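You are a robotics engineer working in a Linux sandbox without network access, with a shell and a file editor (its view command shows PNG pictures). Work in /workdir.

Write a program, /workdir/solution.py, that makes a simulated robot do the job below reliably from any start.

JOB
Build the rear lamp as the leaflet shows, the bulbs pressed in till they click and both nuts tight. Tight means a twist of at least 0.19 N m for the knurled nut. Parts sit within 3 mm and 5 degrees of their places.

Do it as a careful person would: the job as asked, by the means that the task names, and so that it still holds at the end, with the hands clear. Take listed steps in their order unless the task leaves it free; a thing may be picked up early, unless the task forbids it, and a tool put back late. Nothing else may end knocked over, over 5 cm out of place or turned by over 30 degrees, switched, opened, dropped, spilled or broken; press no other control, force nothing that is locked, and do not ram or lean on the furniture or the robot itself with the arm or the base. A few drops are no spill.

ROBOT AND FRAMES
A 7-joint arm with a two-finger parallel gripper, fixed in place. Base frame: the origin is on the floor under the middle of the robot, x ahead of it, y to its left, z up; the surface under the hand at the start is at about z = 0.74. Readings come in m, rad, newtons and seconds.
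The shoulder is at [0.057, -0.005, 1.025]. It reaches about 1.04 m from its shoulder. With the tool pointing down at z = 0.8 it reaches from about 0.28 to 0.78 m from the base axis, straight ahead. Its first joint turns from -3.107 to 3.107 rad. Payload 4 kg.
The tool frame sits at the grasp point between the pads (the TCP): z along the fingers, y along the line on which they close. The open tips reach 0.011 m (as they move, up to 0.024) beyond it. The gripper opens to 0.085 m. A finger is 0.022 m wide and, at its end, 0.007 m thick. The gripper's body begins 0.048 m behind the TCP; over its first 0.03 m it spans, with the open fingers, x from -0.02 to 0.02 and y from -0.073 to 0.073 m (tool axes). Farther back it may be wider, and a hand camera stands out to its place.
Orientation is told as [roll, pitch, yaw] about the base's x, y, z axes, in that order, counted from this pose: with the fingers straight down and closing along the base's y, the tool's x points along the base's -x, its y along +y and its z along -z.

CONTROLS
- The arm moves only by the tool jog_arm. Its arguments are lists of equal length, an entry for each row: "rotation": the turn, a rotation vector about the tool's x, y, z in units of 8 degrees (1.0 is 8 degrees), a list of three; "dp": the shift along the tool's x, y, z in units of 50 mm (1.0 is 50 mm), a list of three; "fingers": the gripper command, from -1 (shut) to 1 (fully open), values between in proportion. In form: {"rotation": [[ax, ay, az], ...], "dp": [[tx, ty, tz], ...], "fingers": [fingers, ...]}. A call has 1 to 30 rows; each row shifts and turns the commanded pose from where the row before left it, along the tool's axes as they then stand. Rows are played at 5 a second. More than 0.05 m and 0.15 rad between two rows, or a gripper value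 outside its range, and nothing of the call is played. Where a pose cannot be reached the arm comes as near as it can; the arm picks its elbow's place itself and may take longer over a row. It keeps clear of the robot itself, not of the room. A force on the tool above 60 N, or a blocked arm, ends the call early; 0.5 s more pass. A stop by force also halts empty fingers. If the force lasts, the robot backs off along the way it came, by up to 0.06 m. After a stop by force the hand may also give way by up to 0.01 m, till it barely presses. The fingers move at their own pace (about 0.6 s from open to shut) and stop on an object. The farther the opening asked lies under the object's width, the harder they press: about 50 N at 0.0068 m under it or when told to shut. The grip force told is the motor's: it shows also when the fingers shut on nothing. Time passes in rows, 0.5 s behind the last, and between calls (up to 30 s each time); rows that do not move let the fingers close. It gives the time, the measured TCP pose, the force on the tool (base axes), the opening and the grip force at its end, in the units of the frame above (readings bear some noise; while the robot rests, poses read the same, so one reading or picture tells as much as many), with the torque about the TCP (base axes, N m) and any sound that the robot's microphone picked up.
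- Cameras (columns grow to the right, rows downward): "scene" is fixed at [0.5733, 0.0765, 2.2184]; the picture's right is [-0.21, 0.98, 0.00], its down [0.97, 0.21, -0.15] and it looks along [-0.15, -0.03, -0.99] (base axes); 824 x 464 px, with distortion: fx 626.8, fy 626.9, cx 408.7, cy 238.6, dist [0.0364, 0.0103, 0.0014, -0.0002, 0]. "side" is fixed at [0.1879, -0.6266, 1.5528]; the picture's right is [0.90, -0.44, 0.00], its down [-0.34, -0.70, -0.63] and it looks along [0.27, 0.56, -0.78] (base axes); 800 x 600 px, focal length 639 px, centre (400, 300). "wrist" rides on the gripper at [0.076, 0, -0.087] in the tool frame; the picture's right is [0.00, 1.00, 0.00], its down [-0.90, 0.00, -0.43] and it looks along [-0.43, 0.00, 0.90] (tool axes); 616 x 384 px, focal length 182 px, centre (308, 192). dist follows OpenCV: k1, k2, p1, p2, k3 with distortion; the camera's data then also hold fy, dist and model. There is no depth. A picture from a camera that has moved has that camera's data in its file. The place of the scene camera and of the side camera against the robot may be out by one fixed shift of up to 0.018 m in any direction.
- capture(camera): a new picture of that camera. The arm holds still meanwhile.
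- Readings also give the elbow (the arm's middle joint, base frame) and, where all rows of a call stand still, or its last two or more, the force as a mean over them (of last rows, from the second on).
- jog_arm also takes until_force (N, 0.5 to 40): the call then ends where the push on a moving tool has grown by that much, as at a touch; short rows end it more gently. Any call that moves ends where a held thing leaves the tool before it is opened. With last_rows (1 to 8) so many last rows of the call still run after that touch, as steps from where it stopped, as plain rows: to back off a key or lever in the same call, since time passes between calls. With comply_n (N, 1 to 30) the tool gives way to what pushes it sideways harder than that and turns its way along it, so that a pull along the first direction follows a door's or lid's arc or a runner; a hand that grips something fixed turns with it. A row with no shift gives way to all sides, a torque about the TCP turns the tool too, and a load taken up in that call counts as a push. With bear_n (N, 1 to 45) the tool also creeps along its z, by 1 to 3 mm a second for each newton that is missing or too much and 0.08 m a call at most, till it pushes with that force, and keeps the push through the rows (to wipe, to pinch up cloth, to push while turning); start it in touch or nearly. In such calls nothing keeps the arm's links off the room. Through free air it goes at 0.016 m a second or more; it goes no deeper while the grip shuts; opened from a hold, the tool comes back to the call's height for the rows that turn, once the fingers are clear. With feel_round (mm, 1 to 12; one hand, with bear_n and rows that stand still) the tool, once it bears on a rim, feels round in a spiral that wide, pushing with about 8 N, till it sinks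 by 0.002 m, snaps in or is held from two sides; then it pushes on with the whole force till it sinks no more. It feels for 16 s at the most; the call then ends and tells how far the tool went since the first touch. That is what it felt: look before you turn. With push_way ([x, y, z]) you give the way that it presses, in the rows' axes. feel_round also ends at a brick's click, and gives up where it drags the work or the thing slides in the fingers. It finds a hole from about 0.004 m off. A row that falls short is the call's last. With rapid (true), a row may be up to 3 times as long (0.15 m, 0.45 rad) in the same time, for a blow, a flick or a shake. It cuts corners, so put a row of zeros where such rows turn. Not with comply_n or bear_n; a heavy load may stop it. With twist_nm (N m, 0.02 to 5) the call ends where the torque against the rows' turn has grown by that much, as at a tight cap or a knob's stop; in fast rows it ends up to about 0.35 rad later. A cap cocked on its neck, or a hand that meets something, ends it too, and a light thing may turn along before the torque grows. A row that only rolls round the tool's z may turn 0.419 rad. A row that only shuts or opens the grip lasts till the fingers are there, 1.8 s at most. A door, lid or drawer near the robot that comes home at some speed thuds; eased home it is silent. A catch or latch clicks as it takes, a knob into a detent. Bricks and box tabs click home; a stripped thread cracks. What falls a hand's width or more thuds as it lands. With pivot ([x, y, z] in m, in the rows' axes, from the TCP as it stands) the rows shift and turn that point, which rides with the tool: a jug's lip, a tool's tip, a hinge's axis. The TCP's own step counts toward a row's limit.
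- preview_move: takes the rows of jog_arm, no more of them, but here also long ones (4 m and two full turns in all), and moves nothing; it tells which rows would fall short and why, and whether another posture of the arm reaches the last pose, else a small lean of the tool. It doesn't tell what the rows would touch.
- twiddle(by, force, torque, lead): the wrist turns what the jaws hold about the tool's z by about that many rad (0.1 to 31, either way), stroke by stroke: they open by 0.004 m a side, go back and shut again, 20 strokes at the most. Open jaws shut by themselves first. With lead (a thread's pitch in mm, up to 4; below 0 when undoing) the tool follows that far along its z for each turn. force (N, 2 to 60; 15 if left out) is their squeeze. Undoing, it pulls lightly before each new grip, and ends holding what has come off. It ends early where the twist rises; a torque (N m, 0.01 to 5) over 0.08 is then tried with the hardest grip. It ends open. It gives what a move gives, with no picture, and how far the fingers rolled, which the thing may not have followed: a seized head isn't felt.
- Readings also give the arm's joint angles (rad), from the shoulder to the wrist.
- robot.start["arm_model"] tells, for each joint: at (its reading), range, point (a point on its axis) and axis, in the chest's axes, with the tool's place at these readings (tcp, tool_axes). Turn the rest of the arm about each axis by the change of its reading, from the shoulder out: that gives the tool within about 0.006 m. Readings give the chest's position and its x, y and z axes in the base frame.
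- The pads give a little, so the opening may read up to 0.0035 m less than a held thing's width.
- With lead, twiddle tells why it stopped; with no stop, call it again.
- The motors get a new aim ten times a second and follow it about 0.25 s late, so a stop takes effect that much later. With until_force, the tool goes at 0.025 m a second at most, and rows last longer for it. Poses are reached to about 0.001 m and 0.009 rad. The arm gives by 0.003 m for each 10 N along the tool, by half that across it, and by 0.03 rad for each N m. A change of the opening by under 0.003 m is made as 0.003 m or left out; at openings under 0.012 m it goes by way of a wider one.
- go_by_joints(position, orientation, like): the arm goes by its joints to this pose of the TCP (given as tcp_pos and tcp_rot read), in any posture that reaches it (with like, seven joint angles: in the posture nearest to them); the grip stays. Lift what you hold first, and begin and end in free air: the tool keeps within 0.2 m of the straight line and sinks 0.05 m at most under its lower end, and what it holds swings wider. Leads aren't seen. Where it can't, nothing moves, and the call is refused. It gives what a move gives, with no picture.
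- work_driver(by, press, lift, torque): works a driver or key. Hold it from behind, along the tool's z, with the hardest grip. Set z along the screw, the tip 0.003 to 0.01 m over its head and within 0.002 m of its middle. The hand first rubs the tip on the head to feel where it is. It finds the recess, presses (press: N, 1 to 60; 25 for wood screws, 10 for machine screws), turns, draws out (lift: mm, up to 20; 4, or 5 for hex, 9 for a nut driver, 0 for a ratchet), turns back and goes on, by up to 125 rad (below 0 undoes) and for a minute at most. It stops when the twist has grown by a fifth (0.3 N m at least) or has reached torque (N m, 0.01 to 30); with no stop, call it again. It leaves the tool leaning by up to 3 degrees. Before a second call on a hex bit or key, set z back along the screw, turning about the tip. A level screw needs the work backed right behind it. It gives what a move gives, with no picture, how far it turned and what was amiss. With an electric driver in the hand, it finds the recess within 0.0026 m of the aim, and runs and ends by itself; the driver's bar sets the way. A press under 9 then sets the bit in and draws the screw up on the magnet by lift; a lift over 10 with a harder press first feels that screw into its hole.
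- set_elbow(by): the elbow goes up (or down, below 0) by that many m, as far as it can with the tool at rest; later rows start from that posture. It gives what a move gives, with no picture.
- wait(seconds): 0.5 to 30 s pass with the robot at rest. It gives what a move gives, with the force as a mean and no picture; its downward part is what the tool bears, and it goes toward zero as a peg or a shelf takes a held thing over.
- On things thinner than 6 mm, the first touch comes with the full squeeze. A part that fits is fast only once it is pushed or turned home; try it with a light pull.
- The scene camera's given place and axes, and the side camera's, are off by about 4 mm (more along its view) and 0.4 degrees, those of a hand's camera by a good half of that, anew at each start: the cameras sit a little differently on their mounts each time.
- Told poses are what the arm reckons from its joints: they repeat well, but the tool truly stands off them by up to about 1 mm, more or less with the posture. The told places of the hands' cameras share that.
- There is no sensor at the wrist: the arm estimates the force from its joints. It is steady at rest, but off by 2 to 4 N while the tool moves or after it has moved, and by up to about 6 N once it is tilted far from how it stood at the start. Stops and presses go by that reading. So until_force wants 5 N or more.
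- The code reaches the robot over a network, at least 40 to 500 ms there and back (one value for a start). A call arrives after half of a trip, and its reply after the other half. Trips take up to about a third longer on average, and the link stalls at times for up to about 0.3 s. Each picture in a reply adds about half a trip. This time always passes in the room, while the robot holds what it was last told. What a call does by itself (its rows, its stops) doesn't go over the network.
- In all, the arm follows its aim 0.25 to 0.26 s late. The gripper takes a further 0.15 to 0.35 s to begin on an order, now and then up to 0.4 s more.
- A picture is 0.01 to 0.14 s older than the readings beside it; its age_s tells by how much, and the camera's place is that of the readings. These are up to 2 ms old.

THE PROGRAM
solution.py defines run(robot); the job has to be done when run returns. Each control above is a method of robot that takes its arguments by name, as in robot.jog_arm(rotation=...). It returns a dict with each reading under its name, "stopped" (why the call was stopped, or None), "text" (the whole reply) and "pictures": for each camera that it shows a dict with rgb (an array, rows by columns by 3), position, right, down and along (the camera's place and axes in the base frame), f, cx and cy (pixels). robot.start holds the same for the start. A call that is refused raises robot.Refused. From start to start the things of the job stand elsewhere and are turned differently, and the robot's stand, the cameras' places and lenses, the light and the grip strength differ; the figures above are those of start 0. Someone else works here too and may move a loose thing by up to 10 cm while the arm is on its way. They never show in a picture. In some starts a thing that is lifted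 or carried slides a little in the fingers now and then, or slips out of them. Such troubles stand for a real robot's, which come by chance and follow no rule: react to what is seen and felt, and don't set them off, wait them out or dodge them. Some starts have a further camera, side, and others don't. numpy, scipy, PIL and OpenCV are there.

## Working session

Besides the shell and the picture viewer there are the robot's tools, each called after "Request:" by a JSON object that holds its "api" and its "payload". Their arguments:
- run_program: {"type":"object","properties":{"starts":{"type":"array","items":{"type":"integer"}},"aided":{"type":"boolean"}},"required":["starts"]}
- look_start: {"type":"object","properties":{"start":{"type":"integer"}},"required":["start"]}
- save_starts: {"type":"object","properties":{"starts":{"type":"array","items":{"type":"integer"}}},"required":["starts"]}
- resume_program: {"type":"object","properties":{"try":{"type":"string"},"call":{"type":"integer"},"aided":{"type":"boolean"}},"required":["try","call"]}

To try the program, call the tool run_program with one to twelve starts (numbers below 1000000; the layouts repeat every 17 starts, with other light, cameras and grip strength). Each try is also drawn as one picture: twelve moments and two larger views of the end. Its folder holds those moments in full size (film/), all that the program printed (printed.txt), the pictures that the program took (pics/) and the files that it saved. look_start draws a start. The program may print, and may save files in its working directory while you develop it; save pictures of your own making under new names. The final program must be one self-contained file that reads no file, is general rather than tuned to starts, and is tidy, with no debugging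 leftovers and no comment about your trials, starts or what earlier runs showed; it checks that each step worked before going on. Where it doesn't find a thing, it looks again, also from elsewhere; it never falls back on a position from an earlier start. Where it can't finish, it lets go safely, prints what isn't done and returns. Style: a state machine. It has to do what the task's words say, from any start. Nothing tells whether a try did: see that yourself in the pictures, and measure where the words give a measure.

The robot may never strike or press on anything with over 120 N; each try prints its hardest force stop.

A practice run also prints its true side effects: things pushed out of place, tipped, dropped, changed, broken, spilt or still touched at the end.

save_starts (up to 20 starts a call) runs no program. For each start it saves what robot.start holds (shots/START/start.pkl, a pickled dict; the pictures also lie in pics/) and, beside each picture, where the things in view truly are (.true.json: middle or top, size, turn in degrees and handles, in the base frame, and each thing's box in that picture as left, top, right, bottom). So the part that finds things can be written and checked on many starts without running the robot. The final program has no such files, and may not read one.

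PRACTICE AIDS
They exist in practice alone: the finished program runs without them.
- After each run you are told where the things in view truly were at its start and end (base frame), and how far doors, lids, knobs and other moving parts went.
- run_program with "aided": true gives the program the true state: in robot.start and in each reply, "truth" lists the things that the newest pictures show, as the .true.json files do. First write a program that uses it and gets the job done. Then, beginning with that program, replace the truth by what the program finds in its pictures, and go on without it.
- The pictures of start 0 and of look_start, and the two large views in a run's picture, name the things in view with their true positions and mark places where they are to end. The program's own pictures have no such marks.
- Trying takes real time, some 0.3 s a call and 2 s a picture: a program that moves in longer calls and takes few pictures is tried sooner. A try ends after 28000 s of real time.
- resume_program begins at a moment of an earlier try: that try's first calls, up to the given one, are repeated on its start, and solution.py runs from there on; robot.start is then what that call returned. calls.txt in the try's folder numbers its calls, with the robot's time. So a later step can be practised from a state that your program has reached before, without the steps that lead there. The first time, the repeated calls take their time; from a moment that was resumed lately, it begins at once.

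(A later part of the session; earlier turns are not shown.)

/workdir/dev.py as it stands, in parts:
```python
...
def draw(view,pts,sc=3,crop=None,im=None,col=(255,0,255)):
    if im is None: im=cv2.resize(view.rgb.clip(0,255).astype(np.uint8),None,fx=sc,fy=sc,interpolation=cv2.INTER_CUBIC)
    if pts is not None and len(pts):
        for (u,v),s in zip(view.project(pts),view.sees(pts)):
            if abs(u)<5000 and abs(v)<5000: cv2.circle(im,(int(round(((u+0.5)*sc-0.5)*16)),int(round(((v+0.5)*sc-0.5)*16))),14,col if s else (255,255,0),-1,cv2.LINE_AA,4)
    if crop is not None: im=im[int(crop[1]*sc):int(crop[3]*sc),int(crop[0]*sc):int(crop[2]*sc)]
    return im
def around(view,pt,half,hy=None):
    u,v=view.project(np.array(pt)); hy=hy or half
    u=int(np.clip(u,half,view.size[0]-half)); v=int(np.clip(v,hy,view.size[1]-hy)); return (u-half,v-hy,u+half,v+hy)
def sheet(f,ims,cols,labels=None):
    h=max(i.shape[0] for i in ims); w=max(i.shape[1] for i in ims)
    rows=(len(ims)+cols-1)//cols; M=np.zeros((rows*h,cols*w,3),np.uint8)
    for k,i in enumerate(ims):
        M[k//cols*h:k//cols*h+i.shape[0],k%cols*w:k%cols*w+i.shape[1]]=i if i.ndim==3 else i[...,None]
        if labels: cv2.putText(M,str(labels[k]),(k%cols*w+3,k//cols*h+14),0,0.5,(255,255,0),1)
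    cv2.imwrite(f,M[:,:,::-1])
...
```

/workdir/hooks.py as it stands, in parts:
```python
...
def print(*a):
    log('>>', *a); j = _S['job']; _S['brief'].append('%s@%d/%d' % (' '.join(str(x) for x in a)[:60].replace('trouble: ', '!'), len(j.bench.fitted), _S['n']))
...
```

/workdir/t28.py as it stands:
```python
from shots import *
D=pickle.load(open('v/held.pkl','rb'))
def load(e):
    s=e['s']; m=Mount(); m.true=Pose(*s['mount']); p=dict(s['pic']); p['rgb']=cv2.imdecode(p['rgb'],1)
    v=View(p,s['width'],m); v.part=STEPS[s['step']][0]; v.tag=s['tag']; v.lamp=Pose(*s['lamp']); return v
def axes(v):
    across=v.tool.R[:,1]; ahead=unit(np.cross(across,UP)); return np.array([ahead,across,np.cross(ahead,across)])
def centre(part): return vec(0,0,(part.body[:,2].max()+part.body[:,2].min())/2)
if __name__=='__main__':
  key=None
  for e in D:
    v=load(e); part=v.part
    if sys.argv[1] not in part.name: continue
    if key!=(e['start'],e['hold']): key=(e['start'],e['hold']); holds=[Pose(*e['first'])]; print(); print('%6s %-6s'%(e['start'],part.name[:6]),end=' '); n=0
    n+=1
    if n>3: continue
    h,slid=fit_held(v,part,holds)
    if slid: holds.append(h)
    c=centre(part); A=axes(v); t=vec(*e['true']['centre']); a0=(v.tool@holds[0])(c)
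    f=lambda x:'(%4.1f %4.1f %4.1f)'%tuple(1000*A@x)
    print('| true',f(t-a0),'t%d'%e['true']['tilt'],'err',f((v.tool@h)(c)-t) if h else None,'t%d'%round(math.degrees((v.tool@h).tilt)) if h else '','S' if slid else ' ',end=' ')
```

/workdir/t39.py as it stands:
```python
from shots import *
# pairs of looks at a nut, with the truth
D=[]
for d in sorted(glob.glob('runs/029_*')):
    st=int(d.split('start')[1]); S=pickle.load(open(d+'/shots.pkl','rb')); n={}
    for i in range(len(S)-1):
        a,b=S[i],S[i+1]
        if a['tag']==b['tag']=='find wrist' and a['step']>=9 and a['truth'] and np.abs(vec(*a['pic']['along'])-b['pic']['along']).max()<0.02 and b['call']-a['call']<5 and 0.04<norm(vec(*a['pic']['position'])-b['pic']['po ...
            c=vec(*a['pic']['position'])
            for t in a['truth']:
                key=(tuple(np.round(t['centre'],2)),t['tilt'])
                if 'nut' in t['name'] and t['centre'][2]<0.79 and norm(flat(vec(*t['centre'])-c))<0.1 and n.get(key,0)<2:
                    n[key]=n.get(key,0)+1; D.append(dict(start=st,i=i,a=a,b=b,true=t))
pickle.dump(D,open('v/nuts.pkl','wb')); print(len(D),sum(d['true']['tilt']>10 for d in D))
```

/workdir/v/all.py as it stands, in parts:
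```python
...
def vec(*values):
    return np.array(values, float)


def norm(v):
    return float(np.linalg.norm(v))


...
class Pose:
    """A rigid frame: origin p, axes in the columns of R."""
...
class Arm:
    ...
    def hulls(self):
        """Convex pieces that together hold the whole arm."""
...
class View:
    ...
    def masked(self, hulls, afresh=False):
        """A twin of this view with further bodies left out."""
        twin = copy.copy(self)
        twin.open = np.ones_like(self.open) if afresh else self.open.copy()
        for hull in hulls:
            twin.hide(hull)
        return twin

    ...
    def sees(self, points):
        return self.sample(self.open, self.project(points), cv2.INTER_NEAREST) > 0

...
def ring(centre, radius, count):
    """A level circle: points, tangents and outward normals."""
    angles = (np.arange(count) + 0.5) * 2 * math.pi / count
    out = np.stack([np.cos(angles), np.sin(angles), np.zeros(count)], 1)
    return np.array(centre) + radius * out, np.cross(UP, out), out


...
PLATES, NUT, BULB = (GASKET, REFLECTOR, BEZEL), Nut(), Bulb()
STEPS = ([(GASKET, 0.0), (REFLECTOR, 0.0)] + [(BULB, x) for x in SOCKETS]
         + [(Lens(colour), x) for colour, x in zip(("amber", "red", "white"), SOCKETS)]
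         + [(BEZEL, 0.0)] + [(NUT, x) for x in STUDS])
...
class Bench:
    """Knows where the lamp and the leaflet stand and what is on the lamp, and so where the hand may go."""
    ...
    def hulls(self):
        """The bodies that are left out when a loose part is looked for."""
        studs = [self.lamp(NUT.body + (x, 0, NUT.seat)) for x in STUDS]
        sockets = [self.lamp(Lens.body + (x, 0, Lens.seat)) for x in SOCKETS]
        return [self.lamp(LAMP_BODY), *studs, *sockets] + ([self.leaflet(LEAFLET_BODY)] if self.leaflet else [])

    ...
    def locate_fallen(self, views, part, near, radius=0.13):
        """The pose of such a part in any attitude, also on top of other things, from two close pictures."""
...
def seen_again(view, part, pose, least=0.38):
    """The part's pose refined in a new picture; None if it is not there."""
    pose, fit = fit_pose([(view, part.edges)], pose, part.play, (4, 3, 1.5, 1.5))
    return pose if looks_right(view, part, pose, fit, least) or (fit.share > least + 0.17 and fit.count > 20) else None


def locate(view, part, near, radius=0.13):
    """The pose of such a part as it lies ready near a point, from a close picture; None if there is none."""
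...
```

Request:
{"api": "run_program", "payload": {"starts": [0,2,3,5,6,7,9,10,12,13,15,16], "aided": true}}

```text
start 0: the program ran to its end; ended at 407 s after 215 calls; force stops 0; side effects: none; picture: runs/030_start0/film.png
truly, at the start (base frame, m): lamp gasket middle [0.5, 0.255, 0.756], turned -2.0 degrees; lamp reflector middle [0.499, 0.361, 0.762], turned 9.0 degrees; amber lens middle [0.347, -0.193, 0.756], turned 124.0 degrees; red lens middle [0.375, -0.397, 0.756], turned 115.0 degrees; white lens middle [0.578, -0.36, 0.756], turned -82.0 degrees; lamp bezel middle [0.503, 0.481, 0.757], turned 1.0 degrees; lamp bulb middle [0.613, 0.122, 0.749], turned -168.0 degrees; lamp bulb middle [0.313, -0.045, 0.749], turned 82.0 degrees; lamp bulb middle [0.412, -0.112, 0.749], turned 144.0 degrees; knurled nut middle [0.616, -0.14, 0.748], turned -62.0 degrees; knurled nut middle [0.594, -0.25, 0.748], turned -117.0 degrees
truly, at the end (base frame, m): 
[(0, np.float64(0.748)), (0, np.float64(0.748)), (0, np.float64(0.748)), (90, np.float64(0.766)), (24, np.float64(0.763)), (180, np.float64(0.748)), (180, np.float64(0.748)), (180, np.float64(0.748)), (90, np.float64(0.753))]

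start 2: the program ran to its end; ended at 338 s after 194 calls; force stops 0; side effects: ws lamp nut2 on the floor; picture: runs/030_start2/film.png
truly, at the start (base frame, m): lamp gasket middle [0.311, 0.617, 0.756], turned 47.0 degrees; lamp reflector middle [0.219, 0.672, 0.762], turned 45.0 degrees; amber lens middle [0.755, 0.345, 0.756], turned -59.0 degrees; red lens middle [0.629, 0.49, 0.756], turned -91.0 degrees; white lens middle [0.322, 0.418, 0.756], turned 150.0 degrees; lamp bezel middle [0.144, 0.74, 0.757], turned 36.0 degrees; lamp bulb middle [0.46, 0.209, 0.749], turned 90.0 degrees; lamp bulb middle [0.577, 0.212, 0.749], turned 168.0 degrees; lamp bulb middle [0.435, 0.333, 0.749], turned -132.0 degrees; knurled nut middle [0.561, 0.136, 0.748], turned 143.0 degrees; knurled nut middle [0.635, 0.154, 0.748], turned 165.0 degrees
truly, at the end (base frame, m): lamp gasket middle [0.311, 0.617, 0.756], turned 47.0 degrees; lamp reflector middle [0.219, 0.672, 0.762], turned 45.0 degrees; amber lens middle [0.755, 0.345, 0.756], turned -59.0 degrees; red lens middle [0.629, 0.49, 0.756], turned -91.0 degrees; white lens middle [0.322, 0.418, 0.756], turned 150.0 degrees; lamp bezel middle [0.144, 0.74, 0.757], turned 36.0 degrees; lamp bulb middle [0.46, 0.209, 0.749], turned 90.0 degrees; lamp bulb middle [0.445, 0.284, 0.749], turned 153.0 degrees; lamp bulb middle [0.435, 0.333, 0.749], turned -132.0 degrees; knurled nut middle [0.161, 0.139, 0.054], turned -12.0 degrees; knurled nut middle [-0.94, -2.187, 0.008], turned 160.0 degrees
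[(0, np.float64(0.748)), (0, np.float64(0.748)), (0, np.float64(0.748)), (90, np.float64(0.753)), (180, np.float64(0.748)), (90, np.float64(0.753)), (0, np.float64(0.008)), (90, np.float64(0.753)), (90, np.float64(0.753)), (90, np.float64(0.753)), (0, np.float64(0.054)), (0, np.float64(0.054))]

start 3: the program ran to its end; ended at 208 s after 144 calls; force stops 0; side effects: none; picture: runs/030_start3/film.png
truly, at the start (base frame, m): lamp gasket middle [0.256, 0.565, 0.756], turned 38.0 degrees; lamp reflector middle [0.184, 0.636, 0.762], turned 45.0 degrees; amber lens middle [0.454, 0.555, 0.756], turned -44.0 degrees; red lens middle [0.587, 0.309, 0.756], turned -80.0 degrees; white lens middle [0.69, 0.39, 0.756], turned 139.0 degrees; lamp bezel middle [0.117, 0.685, 0.757], turned 46.0 degrees; lamp bulb middle [0.434, 0.262, 0.749], turned -131.0 degrees; lamp bulb middle [0.491, 0.499, 0.749], turned -130.0 degrees; lamp bulb middle [0.431, 0.171, 0.749], turned 175.0 degrees; knurled nut middle [0.539, 0.152, 0.748], turned 81.0 degrees; knurled nut middle [0.52, 0.203, 0.748], turned -32.0 degrees
truly, at the end (base frame, m): 
[(0, np.float64(0.748)), (0, np.float64(0.748))]

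start 5: the program ran to its end; ended at 466 s after 249 calls; force stops 0; side effects: none; picture: runs/030_start5/film.png
truly, at the start (base frame, m): lamp gasket middle [0.234, 0.634, 0.756], turned 42.0 degrees; lamp reflector middle [0.184, 0.707, 0.762], turned 45.0 degrees; amber lens middle [0.435, 0.261, 0.756], turned -30.0 degrees; red lens middle [0.823, 0.328, 0.756], turned -78.0 degrees; white lens middle [0.441, 0.604, 0.756], turned -10.0 degrees; lamp bezel middle [0.105, 0.808, 0.756], turned 50.0 degrees; lamp bulb middle [0.496, 0.293, 0.749], turned 8.0 degrees; lamp bulb middle [0.631, 0.449, 0.749], turned -133.0 degrees; lamp bulb middle [0.581, 0.188, 0.749], turned -15.0 degrees; knurled nut middle [0.535, 0.525, 0.748], turned -27.0 degrees; knurled nut middle [0.685, 0.284, 0.748], turned -33.0 degrees
truly, at the end (base frame, m): 
[(0, np.float64(0.748)), (0, np.float64(0.748)), (90, np.float64(0.753)), (180, np.float64(0.748)), (90, np.float64(0.753)), (180, np.float64(0.748)), (90, np.float64(0.753)), (42, np.float64(0.751)), (0, np.float64(0.748)), (180, np.float64(0.748)), (180, np.float64(0.748)), (90, np.float64(0.753))]

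start 6: the program ran to its end; ended at 418 s after 237 calls; force stops 0; side effects: ws lamp nut2 on the floor; picture: runs/030_start6/film.png
truly, at the start (base frame, m): lamp gasket middle [0.294, 0.543, 0.756], turned 46.0 degrees; lamp reflector middle [0.219, 0.601, 0.762], turned 45.0 degrees; amber lens middle [0.622, 0.399, 0.756], turned 106.0 degrees; red lens middle [0.821, 0.365, 0.756], turned 4.0 degrees; white lens middle [0.52, 0.472, 0.756], turned 8.0 degrees; lamp bezel middle [0.178, 0.704, 0.755], turned 47.0 degrees; lamp bulb middle [0.67, 0.196, 0.749], turned -107.0 degrees; lamp bulb middle [0.617, 0.03, 0.749], turned -139.0 degrees; lamp bulb middle [0.327, 0.252, 0.749], turned 113.0 degrees; knurled nut middle [0.304, 0.348, 0.748], turned -96.0 degrees; knurled nut middle [0.579, 0.099, 0.748], turned 87.0 degrees
truly, at the end (base frame, m): lamp gasket middle [0.294, 0.543, 0.756], turned 46.0 degrees; lamp reflector middle [0.219, 0.601, 0.762], turned 45.0 degrees; amber lens middle [0.622, 0.399, 0.756], turned 106.0 degrees; red lens middle [0.821, 0.365, 0.756], turned 4.0 degrees; white lens middle [0.52, 0.472, 0.756], turned 8.0 degrees; lamp bezel middle [0.178, 0.704, 0.755], turned 47.0 degrees; lamp bulb middle [0.67, 0.196, 0.749], turned -107.0 degrees; lamp bulb middle [0.617, 0.03, 0.749], turned -139.0 degrees; lamp bulb middle [0.327, 0.252, 0.749], turned 113.0 degrees; knurled nut middle [0.441, 0.287, 0.748], turned 57.0 degrees; knurled nut middle [0.888, 0.28, 0.013], turned -112.0 degrees; torch middle [1.16, 0.311, 0.762], turned -35.0 degrees
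[(0, np.float64(0.748)), (0, np.float64(0.748)), (90, np.float64(0.753)), (0, np.float64(0.748)), (90, np.float64(0.753)), (90, np.float64(0.753)), (90, np.float64(0.753)), (90, np.float64(0.013)), (90, np.float64(0.753)), (90, np.float64(0.013)), (0, np.float64(0.748)), (90, np.float64(0.013)), (180, np.float64(0.748)), (90, np.float64(0.013)), (0, np.float64(0.748)), (90, np.float64(0.013))]

start 7: the program ran to its end; ended at 363 s after 211 calls; force stops 0; side effects: ws lamp nut1 on the floor; picture: runs/030_start7/film.png
truly, at the start (base frame, m): lamp gasket middle [0.199, 0.599, 0.756], turned 46.0 degrees; lamp reflector middle [0.148, 0.672, 0.762], turned 45.0 degrees; amber lens middle [0.497, 0.505, 0.756], turned 78.0 degrees; red lens middle [0.493, 0.158, 0.756], turned -4.0 degrees; white lens middle [0.683, 0.289, 0.756], turned 79.0 degrees; lamp bezel middle [0.077, 0.723, 0.757], turned 47.0 degrees; lamp bulb middle [0.713, 0.153, 0.749], turned -100.0 degrees; lamp bulb middle [0.571, 0.124, 0.749], turned -19.0 degrees; lamp bulb middle [0.256, 0.342, 0.749], turned -37.0 degrees; knurled nut middle [0.541, 0.427, 0.748], turned 103.0 degrees; knurled nut middle [0.468, 0.251, 0.748], turned 81.0 degrees
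truly, at the end (base frame, m): 
[(0, np.float64(0.748)), (0, np.float64(0.748)), (180, np.float64(0.748)), (180, np.float64(0.748)), (180, np.float64(0.748)), (180, np.float64(0.748)), (180, np.float64(0.748)), (90, np.float64(0.013)), (90, np.float64(0.753)), (90, np.float64(0.753)), (180, np.float64(0.748)), (180, np.float64(0.748))]

start 9: the program ran to its end; ended at 259 s after 156 calls; force stops 0; side effects: none; picture: runs/030_start9/film.png
truly, at the start (base frame, m): lamp gasket middle [0.565, 0.164, 0.755], turned -13.0 degrees; lamp reflector middle [0.48, 0.27, 0.762], turned 0.0 degrees; amber lens middle [0.556, -0.438, 0.756], turned 45.0 degrees; red lens middle [0.573, -0.256, 0.756], turned 145.0 degrees; white lens middle [0.406, -0.466, 0.756], turned 104.0 degrees; lamp bezel middle [0.498, 0.367, 0.757], turned 8.0 degrees; lamp bulb middle [0.353, -0.174, 0.749], turned -24.0 degrees; lamp bulb middle [0.6, -0.104, 0.749], turned -2.0 degrees; lamp bulb middle [0.4, -0.151, 0.749], turned -3.0 degrees; knurled nut middle [0.393, -0.226, 0.748], turned -42.0 degrees; knurled nut middle [0.36, -0.305, 0.748], turned 138.0 degrees; leaflet middle [0.833, -0.139, 0.873], turned -85.0 degrees
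truly, at the end (base frame, m): 
[(0, np.float64(0.748)), (180, np.float64(0.054)), (0, np.float64(0.748)), (180, np.float64(0.054)), (180, np.float64(0.748)), (90, np.float64(0.753)), (42, np.float64(0.751))]

start 10: the program ran to its end; ended at 259 s after 134 calls; force stops 0; side effects: none; picture: runs/030_start10/film.png
truly, at the start (base frame, m): lamp gasket middle [0.528, 0.566, 0.756], turned 8.0 degrees; lamp reflector middle [0.53, 0.67, 0.762], turned 0.0 degrees; amber lens middle [0.732, 0.091, 0.756], turned -68.0 degrees; red lens middle [0.5, -0.071, 0.756], turned 21.0 degrees; white lens middle [0.65, 0.168, 0.756], turned -82.0 degrees; lamp bezel middle [0.555, 0.782, 0.757], turned -5.0 degrees; lamp bulb middle [0.475, 0.225, 0.752], turned -166.0 degrees; lamp bulb middle [0.4, 0.057, 0.749], turned -5.0 degrees; lamp bulb middle [0.688, 0.368, 0.749], turned 166.0 degrees; knurled nut middle [0.44, 0.18, 0.748], turned -160.0 degrees; knurled nut middle [0.366, 0.266, 0.748], turned 3.0 degrees
truly, at the end (base frame, m): 
[(0, np.float64(0.748))]

start 12: the program ran to its end; ended at 275 s after 157 calls; force stops 0; side effects: none; picture: runs/030_start12/film.png
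truly, at the start (base frame, m): lamp gasket middle [0.438, 0.214, 0.756], turned 2.0 degrees; lamp reflector middle [0.48, 0.32, 0.762], turned 0.0 degrees; amber lens middle [0.425, -0.446, 0.756], turned -46.0 degrees; red lens middle [0.345, -0.337, 0.756], turned 150.0 degrees; white lens middle [0.361, -0.028, 0.756], turned -77.0 degrees; lamp bezel middle [0.461, 0.417, 0.757], turned -3.0 degrees; lamp bulb middle [0.655, -0.245, 0.749], turned -133.0 degrees; lamp bulb middle [0.743, -0.329, 0.749], turned -35.0 degrees; lamp bulb middle [0.367, -0.189, 0.749], turned 43.0 degrees; knurled nut middle [0.393, 0.042, 0.748], turned -77.0 degrees; knurled nut middle [0.688, -0.404, 0.748], turned -162.0 degrees; leaflet middle [0.832, 0.051, 0.873], turned -89.0 degrees
truly, at the end (base frame, m): 
[(0, np.float64(0.748)), (0, np.float64(0.748)), (180, np.float64(0.748))]

start 13: the program ran to its end; ended at 313 s after 195 calls; force stops 0; side effects: none; picture: runs/030_start13/film.png
truly, at the start (base frame, m): lamp gasket middle [0.539, 0.455, 0.756], turned 1.0 degrees; lamp reflector middle [0.53, 0.57, 0.762], turned 0.0 degrees; amber lens middle [0.636, -0.171, 0.756], turned -81.0 degrees; red lens middle [0.722, -0.053, 0.756], turned -42.0 degrees; white lens middle [0.819, -0.119, 0.756], turned -148.0 degrees; lamp bezel middle [0.509, 0.681, 0.757], turned 4.0 degrees; lamp bulb middle [0.408, -0.013, 0.749], turned -129.0 degrees; lamp bulb middle [0.435, 0.239, 0.749], turned 141.0 degrees; lamp bulb middle [0.423, 0.166, 0.749], turned 8.0 degrees; knurled nut middle [0.416, -0.123, 0.748], turned -158.0 degrees; knurled nut middle [0.435, 0.096, 0.748], turned -172.0 degrees
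truly, at the end (base frame, m): 
[(0, np.float64(0.748)), (0, np.float64(0.748)), (90, np.float64(0.753)), (180, np.float64(0.748)), (43, np.float64(0.751)), (180, np.float64(0.748)), (0, np.float64(0.748))]

start 15: the program ran to its end; ended at 208 s after 144 calls; force stops 0; side effects: none; picture: runs/030_start15/film.png
truly, at the start (base frame, m): lamp gasket middle [0.202, 0.588, 0.756], turned 37.0 degrees; lamp reflector middle [0.148, 0.672, 0.762], turned 45.0 degrees; amber lens middle [0.471, 0.513, 0.756], turned -70.0 degrees; red lens middle [0.379, 0.284, 0.756], turned 131.0 degrees; white lens middle [0.791, 0.167, 0.756], turned 75.0 degrees; lamp bezel middle [0.091, 0.746, 0.757], turned 43.0 degrees; lamp bulb middle [0.59, 0.292, 0.749], turned -101.0 degrees; lamp bulb middle [0.542, 0.488, 0.749], turned 142.0 degrees; lamp bulb middle [0.707, 0.338, 0.749], turned 85.0 degrees; knurled nut middle [0.341, 0.387, 0.748], turned -169.0 degrees; knurled nut middle [0.439, 0.119, 0.748], turned -98.0 degrees
truly, at the end (base frame, m): 
[(0, np.float64(0.748)), (0, np.float64(0.748))]

start 16: the program ran to its end; ended at 228 s after 134 calls; force stops 0; side effects: none; picture: runs/030_start16/film.png
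truly, at the start (base frame, m): lamp gasket middle [0.315, 0.581, 0.756], turned 47.0 degrees; lamp reflector middle [0.254, 0.636, 0.762], turned 45.0 degrees; amber lens middle [0.401, 0.302, 0.756], turned 5.0 degrees; red lens middle [0.681, 0.398, 0.756], turned 44.0 degrees; white lens middle [0.621, 0.49, 0.756], turned 131.0 degrees; lamp bezel middle [0.165, 0.697, 0.757], turned 46.0 degrees; lamp bulb middle [0.488, 0.185, 0.749], turned -116.0 degrees; lamp bulb middle [0.767, 0.062, 0.749], turned -102.0 degrees; lamp bulb middle [0.738, 0.241, 0.749], turned -17.0 degrees; knurled nut middle [0.658, 0.105, 0.748], turned -104.0 degrees; knurled nut middle [0.319, 0.348, 0.748], turned 119.0 degrees
truly, at the end (base frame, m): 
[(0, np.float64(0.748))]
```

```bash
cd /workdir && sed -i "s#runs/029_\*#runs/030_*#; s#v/nuts.pkl#v/nuts2.pkl#; s#t\['centre'\]\[2\]<0.79#0.73<t['centre'][2]<0.79#" t39.py && python3 t39.py && cat > t42.py <<'E'
from t28 import *
ims=[];L=[]
for e in pickle.load(open('v/nuts2.pkl','rb')):
    t=e['true']
    if eval(sys.argv[1]):
        for k in 'ab':
            v=load(dict(s=e[k])); ims.append(draw(v,None,4,around(v,t['centre'],20))); L.append('%d.%d%s t%d'%(e['start'],e['i'],k,t['tilt']))
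sheet('v/a.png',ims[:64],8,L); print(t)
E
python3 t42.py "t['tilt']>100 or 10<t['tilt']<80"
```

```text
70 37
{'name': 'knurled nut', 'centre': [0.34, -0.315, 0.751], 'size': [0.026, 0.026, 0.017], 'yaw': 174.0, 'tilt': 42, 'foot_top_z': [0.734, 0.769]}
```

View /workdir/v/a.png

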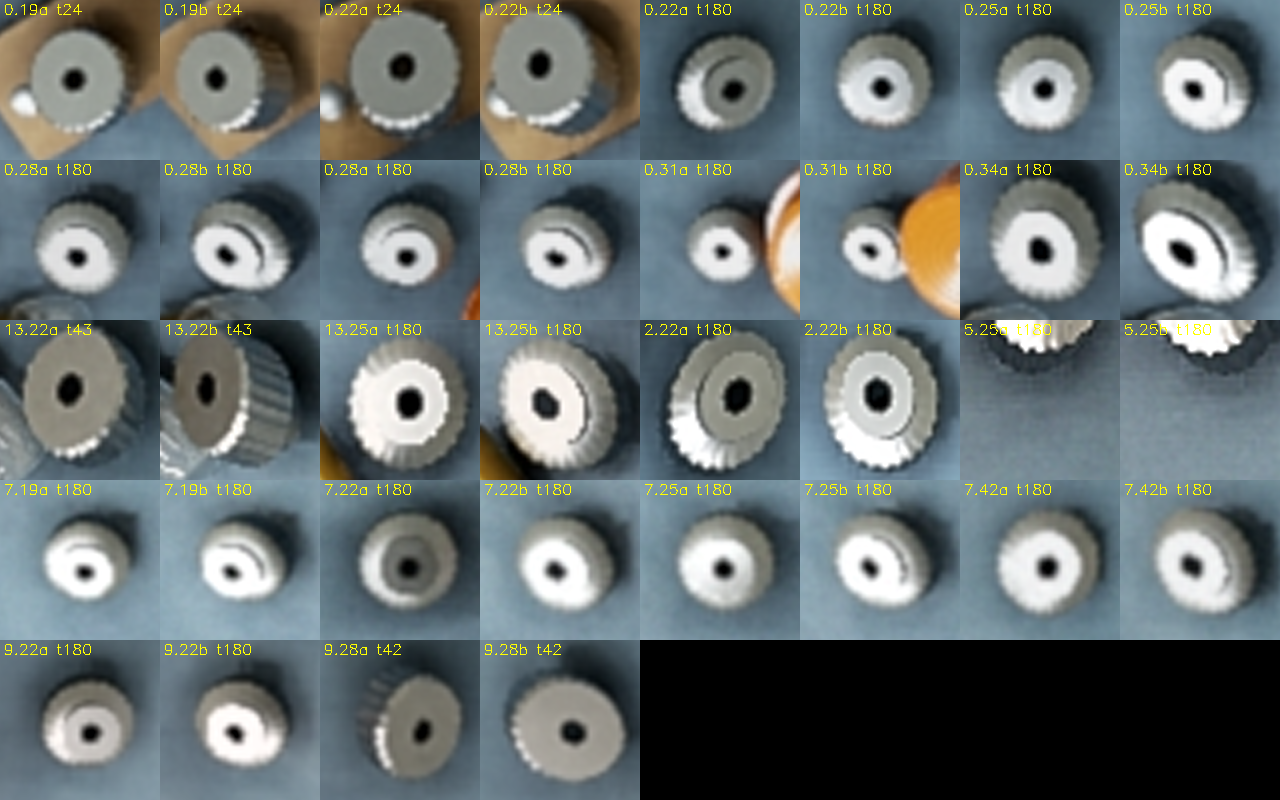

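```bash
cd /workdir && cat > t44.py <<'E'
from t28 import *
import time
def cases():
    for f in ('v/nuts.pkl','v/nuts2.pkl'):
        n=0
        for e in pickle.load(open(f,'rb')):
            V=[load(dict(s=e[k])) for k in 'ab']; t=e['true']; c=vec(*t['centre'])
            if not all(v.sees(c+ring((0,0,0),0.015,12)[0]).all() for v in V): continue
            if t['tilt']==0:
                n+=1
                if n%3: continue
            b=Bench(); b.lamp=V[0].lamp; b.leaflet=Pose(*e['a']['leaflet']); b.fitted=STEPS[:9] if f=='v/nuts.pkl' else []
            yield e,V,t,c,b
def show(p,c): return 'None' if p is None else 'tilt %3d err %s'%(math.degrees(math.acos(min(1,p.R[2,2]))),((p((0,0,0.0085))-c)*1000).round(1))
if __name__=='__main__':
  for e,V,t,c,b in cases():
    pose=locate(V[0].masked(b.hulls()),NUT,c,0.03); again=pose and seen_again(V[1],NUT,pose,0.5)
    ok=again and norm(again.p-pose.p)<0.0025
    p=b.locate_fallen(V,NUT,c,0.03)
    print(e['start'],e['i'],'true',t['tilt'],'| ready',pose and again and round(norm(again.p-pose.p)*1000,1),'| fallen',show(p,c),flush=True)
E
time python3 t44.py | sort -k4 -n
```

```text
0 13 true 0 | ready 0.1 | fallen tilt   3 err [-0.9 -0.8  0.2]
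12 10 true 0 | ready 1.0 | fallen tilt  36 err [-0.6 -0.4  0.9]
13 13 true 0 | ready 0.6 | fallen tilt  50 err [1.3 0.4 1.5]
15 13 true 0 | ready 0.6 | fallen tilt  47 err [1.3 0.5 3.7]
2 10 true 0 | ready 0.3 | fallen tilt   0 err [-0.4  0.5  0.6]
2 16 true 0 | ready 0.4 | fallen tilt  12 err [-1.6 -0.9  1.8]
3 13 true 0 | ready 0.5 | fallen tilt   6 err [-0.5 -0.4  1.1]
5 34 true 0 | ready 0.3 | fallen tilt   6 err [-0.   0.4  0.5]
6 38 true 0 | ready 0.3 | fallen tilt  10 err [-0.6 -0.7  0.1]
69 171 true 0 | ready 0.5 | fallen tilt   4 err [1.6 0.1 1.6]
7 13 true 0 | ready 0.8 | fallen tilt   4 err [ 1.5 -1.4  1.5]
71 149 true 0 | ready 0.6 | fallen None
72 138 true 0 | ready 0.7 | fallen tilt   3 err [ 0.1 -0.8  1.1]
73 122 true 0 | ready 0.5 | fallen tilt  10 err [-0.2  0.5  0.7]
74 144 true 0 | ready 0.5 | fallen tilt   4 err [ 1.6 -1.3  0.9]
74 167 true 0 | ready 0.4 | fallen tilt 175 err [ 0.  -1.5  3.7]
74 204 true 0 | ready 0.7 | fallen tilt   4 err [ 0.5 -2.1  1.9]
74 249 true 0 | ready 0.3 | fallen tilt   3 err [ 0.9 -1.6  0.5]
76 135 true 0 | ready 0.5 | fallen tilt   9 err [1.1 1.1 1.2]
77 163 true 0 | ready 0.3 | fallen tilt   2 err [0.9 0.7 0.1]
77 165 true 0 | ready 0.1 | fallen tilt   0 err [ 0.3  0.2 -0.1]
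80 291 true 0 | ready 0.3 | fallen tilt   4 err [ 1.1  0.6 -0.4]
82 147 true 0 | ready 0.6 | fallen tilt   8 err [ 2.7 -1.9  1.5]
83 147 true 0 | ready 0.7 | fallen tilt  47 err [0.3 0.8 2.3]
84 171 true 0 | ready 0.6 | fallen tilt   4 err [-1.7 -0.6  1.5]
9 13 true 0 | ready 0.5 | fallen tilt   7 err [ 1.4 -1.3  1.3]
0 19 true 24 | ready None | fallen tilt  23 err [-0.3 -0.3 -0.2]
0 22 true 24 | ready None | fallen tilt  22 err [ 0.4 -1.   0.2]
9 28 true 42 | ready None | fallen tilt  39 err [ 1.  -0.5  0.4]
13 22 true 43 | ready 0.6 | fallen tilt  41 err [ 0.8 -1.   1.2]
0 19 true 90 | ready None | fallen tilt  66 err [ 0.1 -0.5 -3.8]
0 34 true 90 | ready None | fallen tilt  37 err [ 0.7 -4.4 -0.6]
13 13 true 90 | ready 1.1 | fallen tilt  79 err [-0.3 -3.5  4.5]
2 19 true 90 | ready 1.5 | fallen tilt  67 err [-3.1  6.2  1.1]
2 25 true 90 | ready 0.1 | fallen tilt  70 err [ 2.2  0.1 -3.2]
2 28 true 90 | ready None | fallen tilt  60 err [3.6 0.1 3.3]
2 30 true 90 | ready 0.9 | fallen tilt  60 err [ 2.1  1.8 -0.1]
2 33 true 90 | ready 0.5 | fallen tilt  62 err [0.5 0.6 1.4]
2 36 true 90 | ready 0.7 | fallen tilt  54 err [-4.8  1.1 -2.1]
5 22 true 90 | ready 1.1 | fallen tilt  89 err [-5.1 -1.8  0.3]
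5 28 true 90 | ready None | fallen tilt  64 err [-0.9  0.3 -0.8]
6 16 true 90 | ready 0.3 | fallen tilt 152 err [-2.7 -1.6 -0. ]
6 22 true 90 | ready None | fallen tilt  43 err [ 0.3 -2.6 -3.5]
6 31 true 90 | ready None | fallen tilt  51 err [ 2.5 -1.2  2.3]
6 33 true 90 | ready None | fallen tilt  63 err [ 2.7  2.2 18.6]
7 31 true 90 | ready None | fallen tilt  59 err [ 0.9  0.4 -1.7]
7 33 true 90 | ready None | fallen tilt  51 err [3.3 0.7 0.9]
7 36 true 90 | ready None | fallen tilt  63 err [-0.2 -0.7  2. ]
71 149 true 90 | ready 1.0 | fallen tilt  60 err [-0.9  0.5 -1. ]
71 160 true 90 | ready None | fallen tilt  63 err [-0.9 -2.1  5.2]
71 168 true 90 | ready 1.4 | fallen tilt  59 err [ 6.   0.6 18.5]
71 183 true 90 | ready None | fallen tilt  61 err [2.5 1.8 5.6]
71 187 true 90 | ready None | fallen tilt  61 err [ 2.   1.7 -2.4]
72 138 true 90 | ready 1.3 | fallen tilt  59 err [ 1.   2.4 -2.7]
72 140 true 90 | ready 0.8 | fallen tilt  63 err [ 3.2  3.3 -2.6]
84 138 true 90 | ready None | fallen tilt  58 err [-4.  -3.8  0. ]
84 143 true 90 | ready None | fallen tilt  67 err [-0.7  0.6 -2. ]
84 192 true 90 | ready None | fallen tilt 135 err [-0.2 -4.1 -0.4]
84 235 true 90 | ready None | fallen tilt 127 err [-0.5 -4.5  5.1]
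9 25 true 90 | ready None | fallen tilt  87 err [-4.7  0.1 -0.8]
0 22 true 180 | ready 2.6 | fallen tilt 179 err [ 0.  -0.5 -0.5]
0 25 true 180 | ready 2.1 | fallen tilt 176 err [-0.3 -0.2 -0.2]
0 28 true 180 | ready None | fallen tilt  94 err [-0.1  4.7  2. ]
0 28 true 180 | ready None | fallen tilt 179 err [-0.4 -1.1  0.4]
0 31 true 180 | ready None | fallen tilt  26 err [ 0.4 -2.2 -0.8]
0 34 true 180 | ready 2.1 | fallen tilt 179 err [ 0.5 -0.4  0.1]
13 25 true 180 | ready 2.0 | fallen tilt 179 err [-0.1 -0.5  0.7]
2 22 true 180 | ready 1.9 | fallen tilt 179 err [-0.1  0.6  0.9]
7 19 true 180 | ready 2.3 | fallen tilt  26 err [5.1 0.4 1.5]
7 22 true 180 | ready None | fallen tilt 173 err [ 0.7 -0.9 -0.1]
7 25 true 180 | ready None | fallen tilt  48 err [2.5 2.1 4.1]
7 42 true 180 | ready None | fallen tilt 177 err [ 0.9 -0.4 -0.3]
9 22 true 180 | ready None | fallen tilt 170 err [-0.5 -0.5  2.8]
real	5m17.381s
user	4m52.336s
sys	0m2.150s
```

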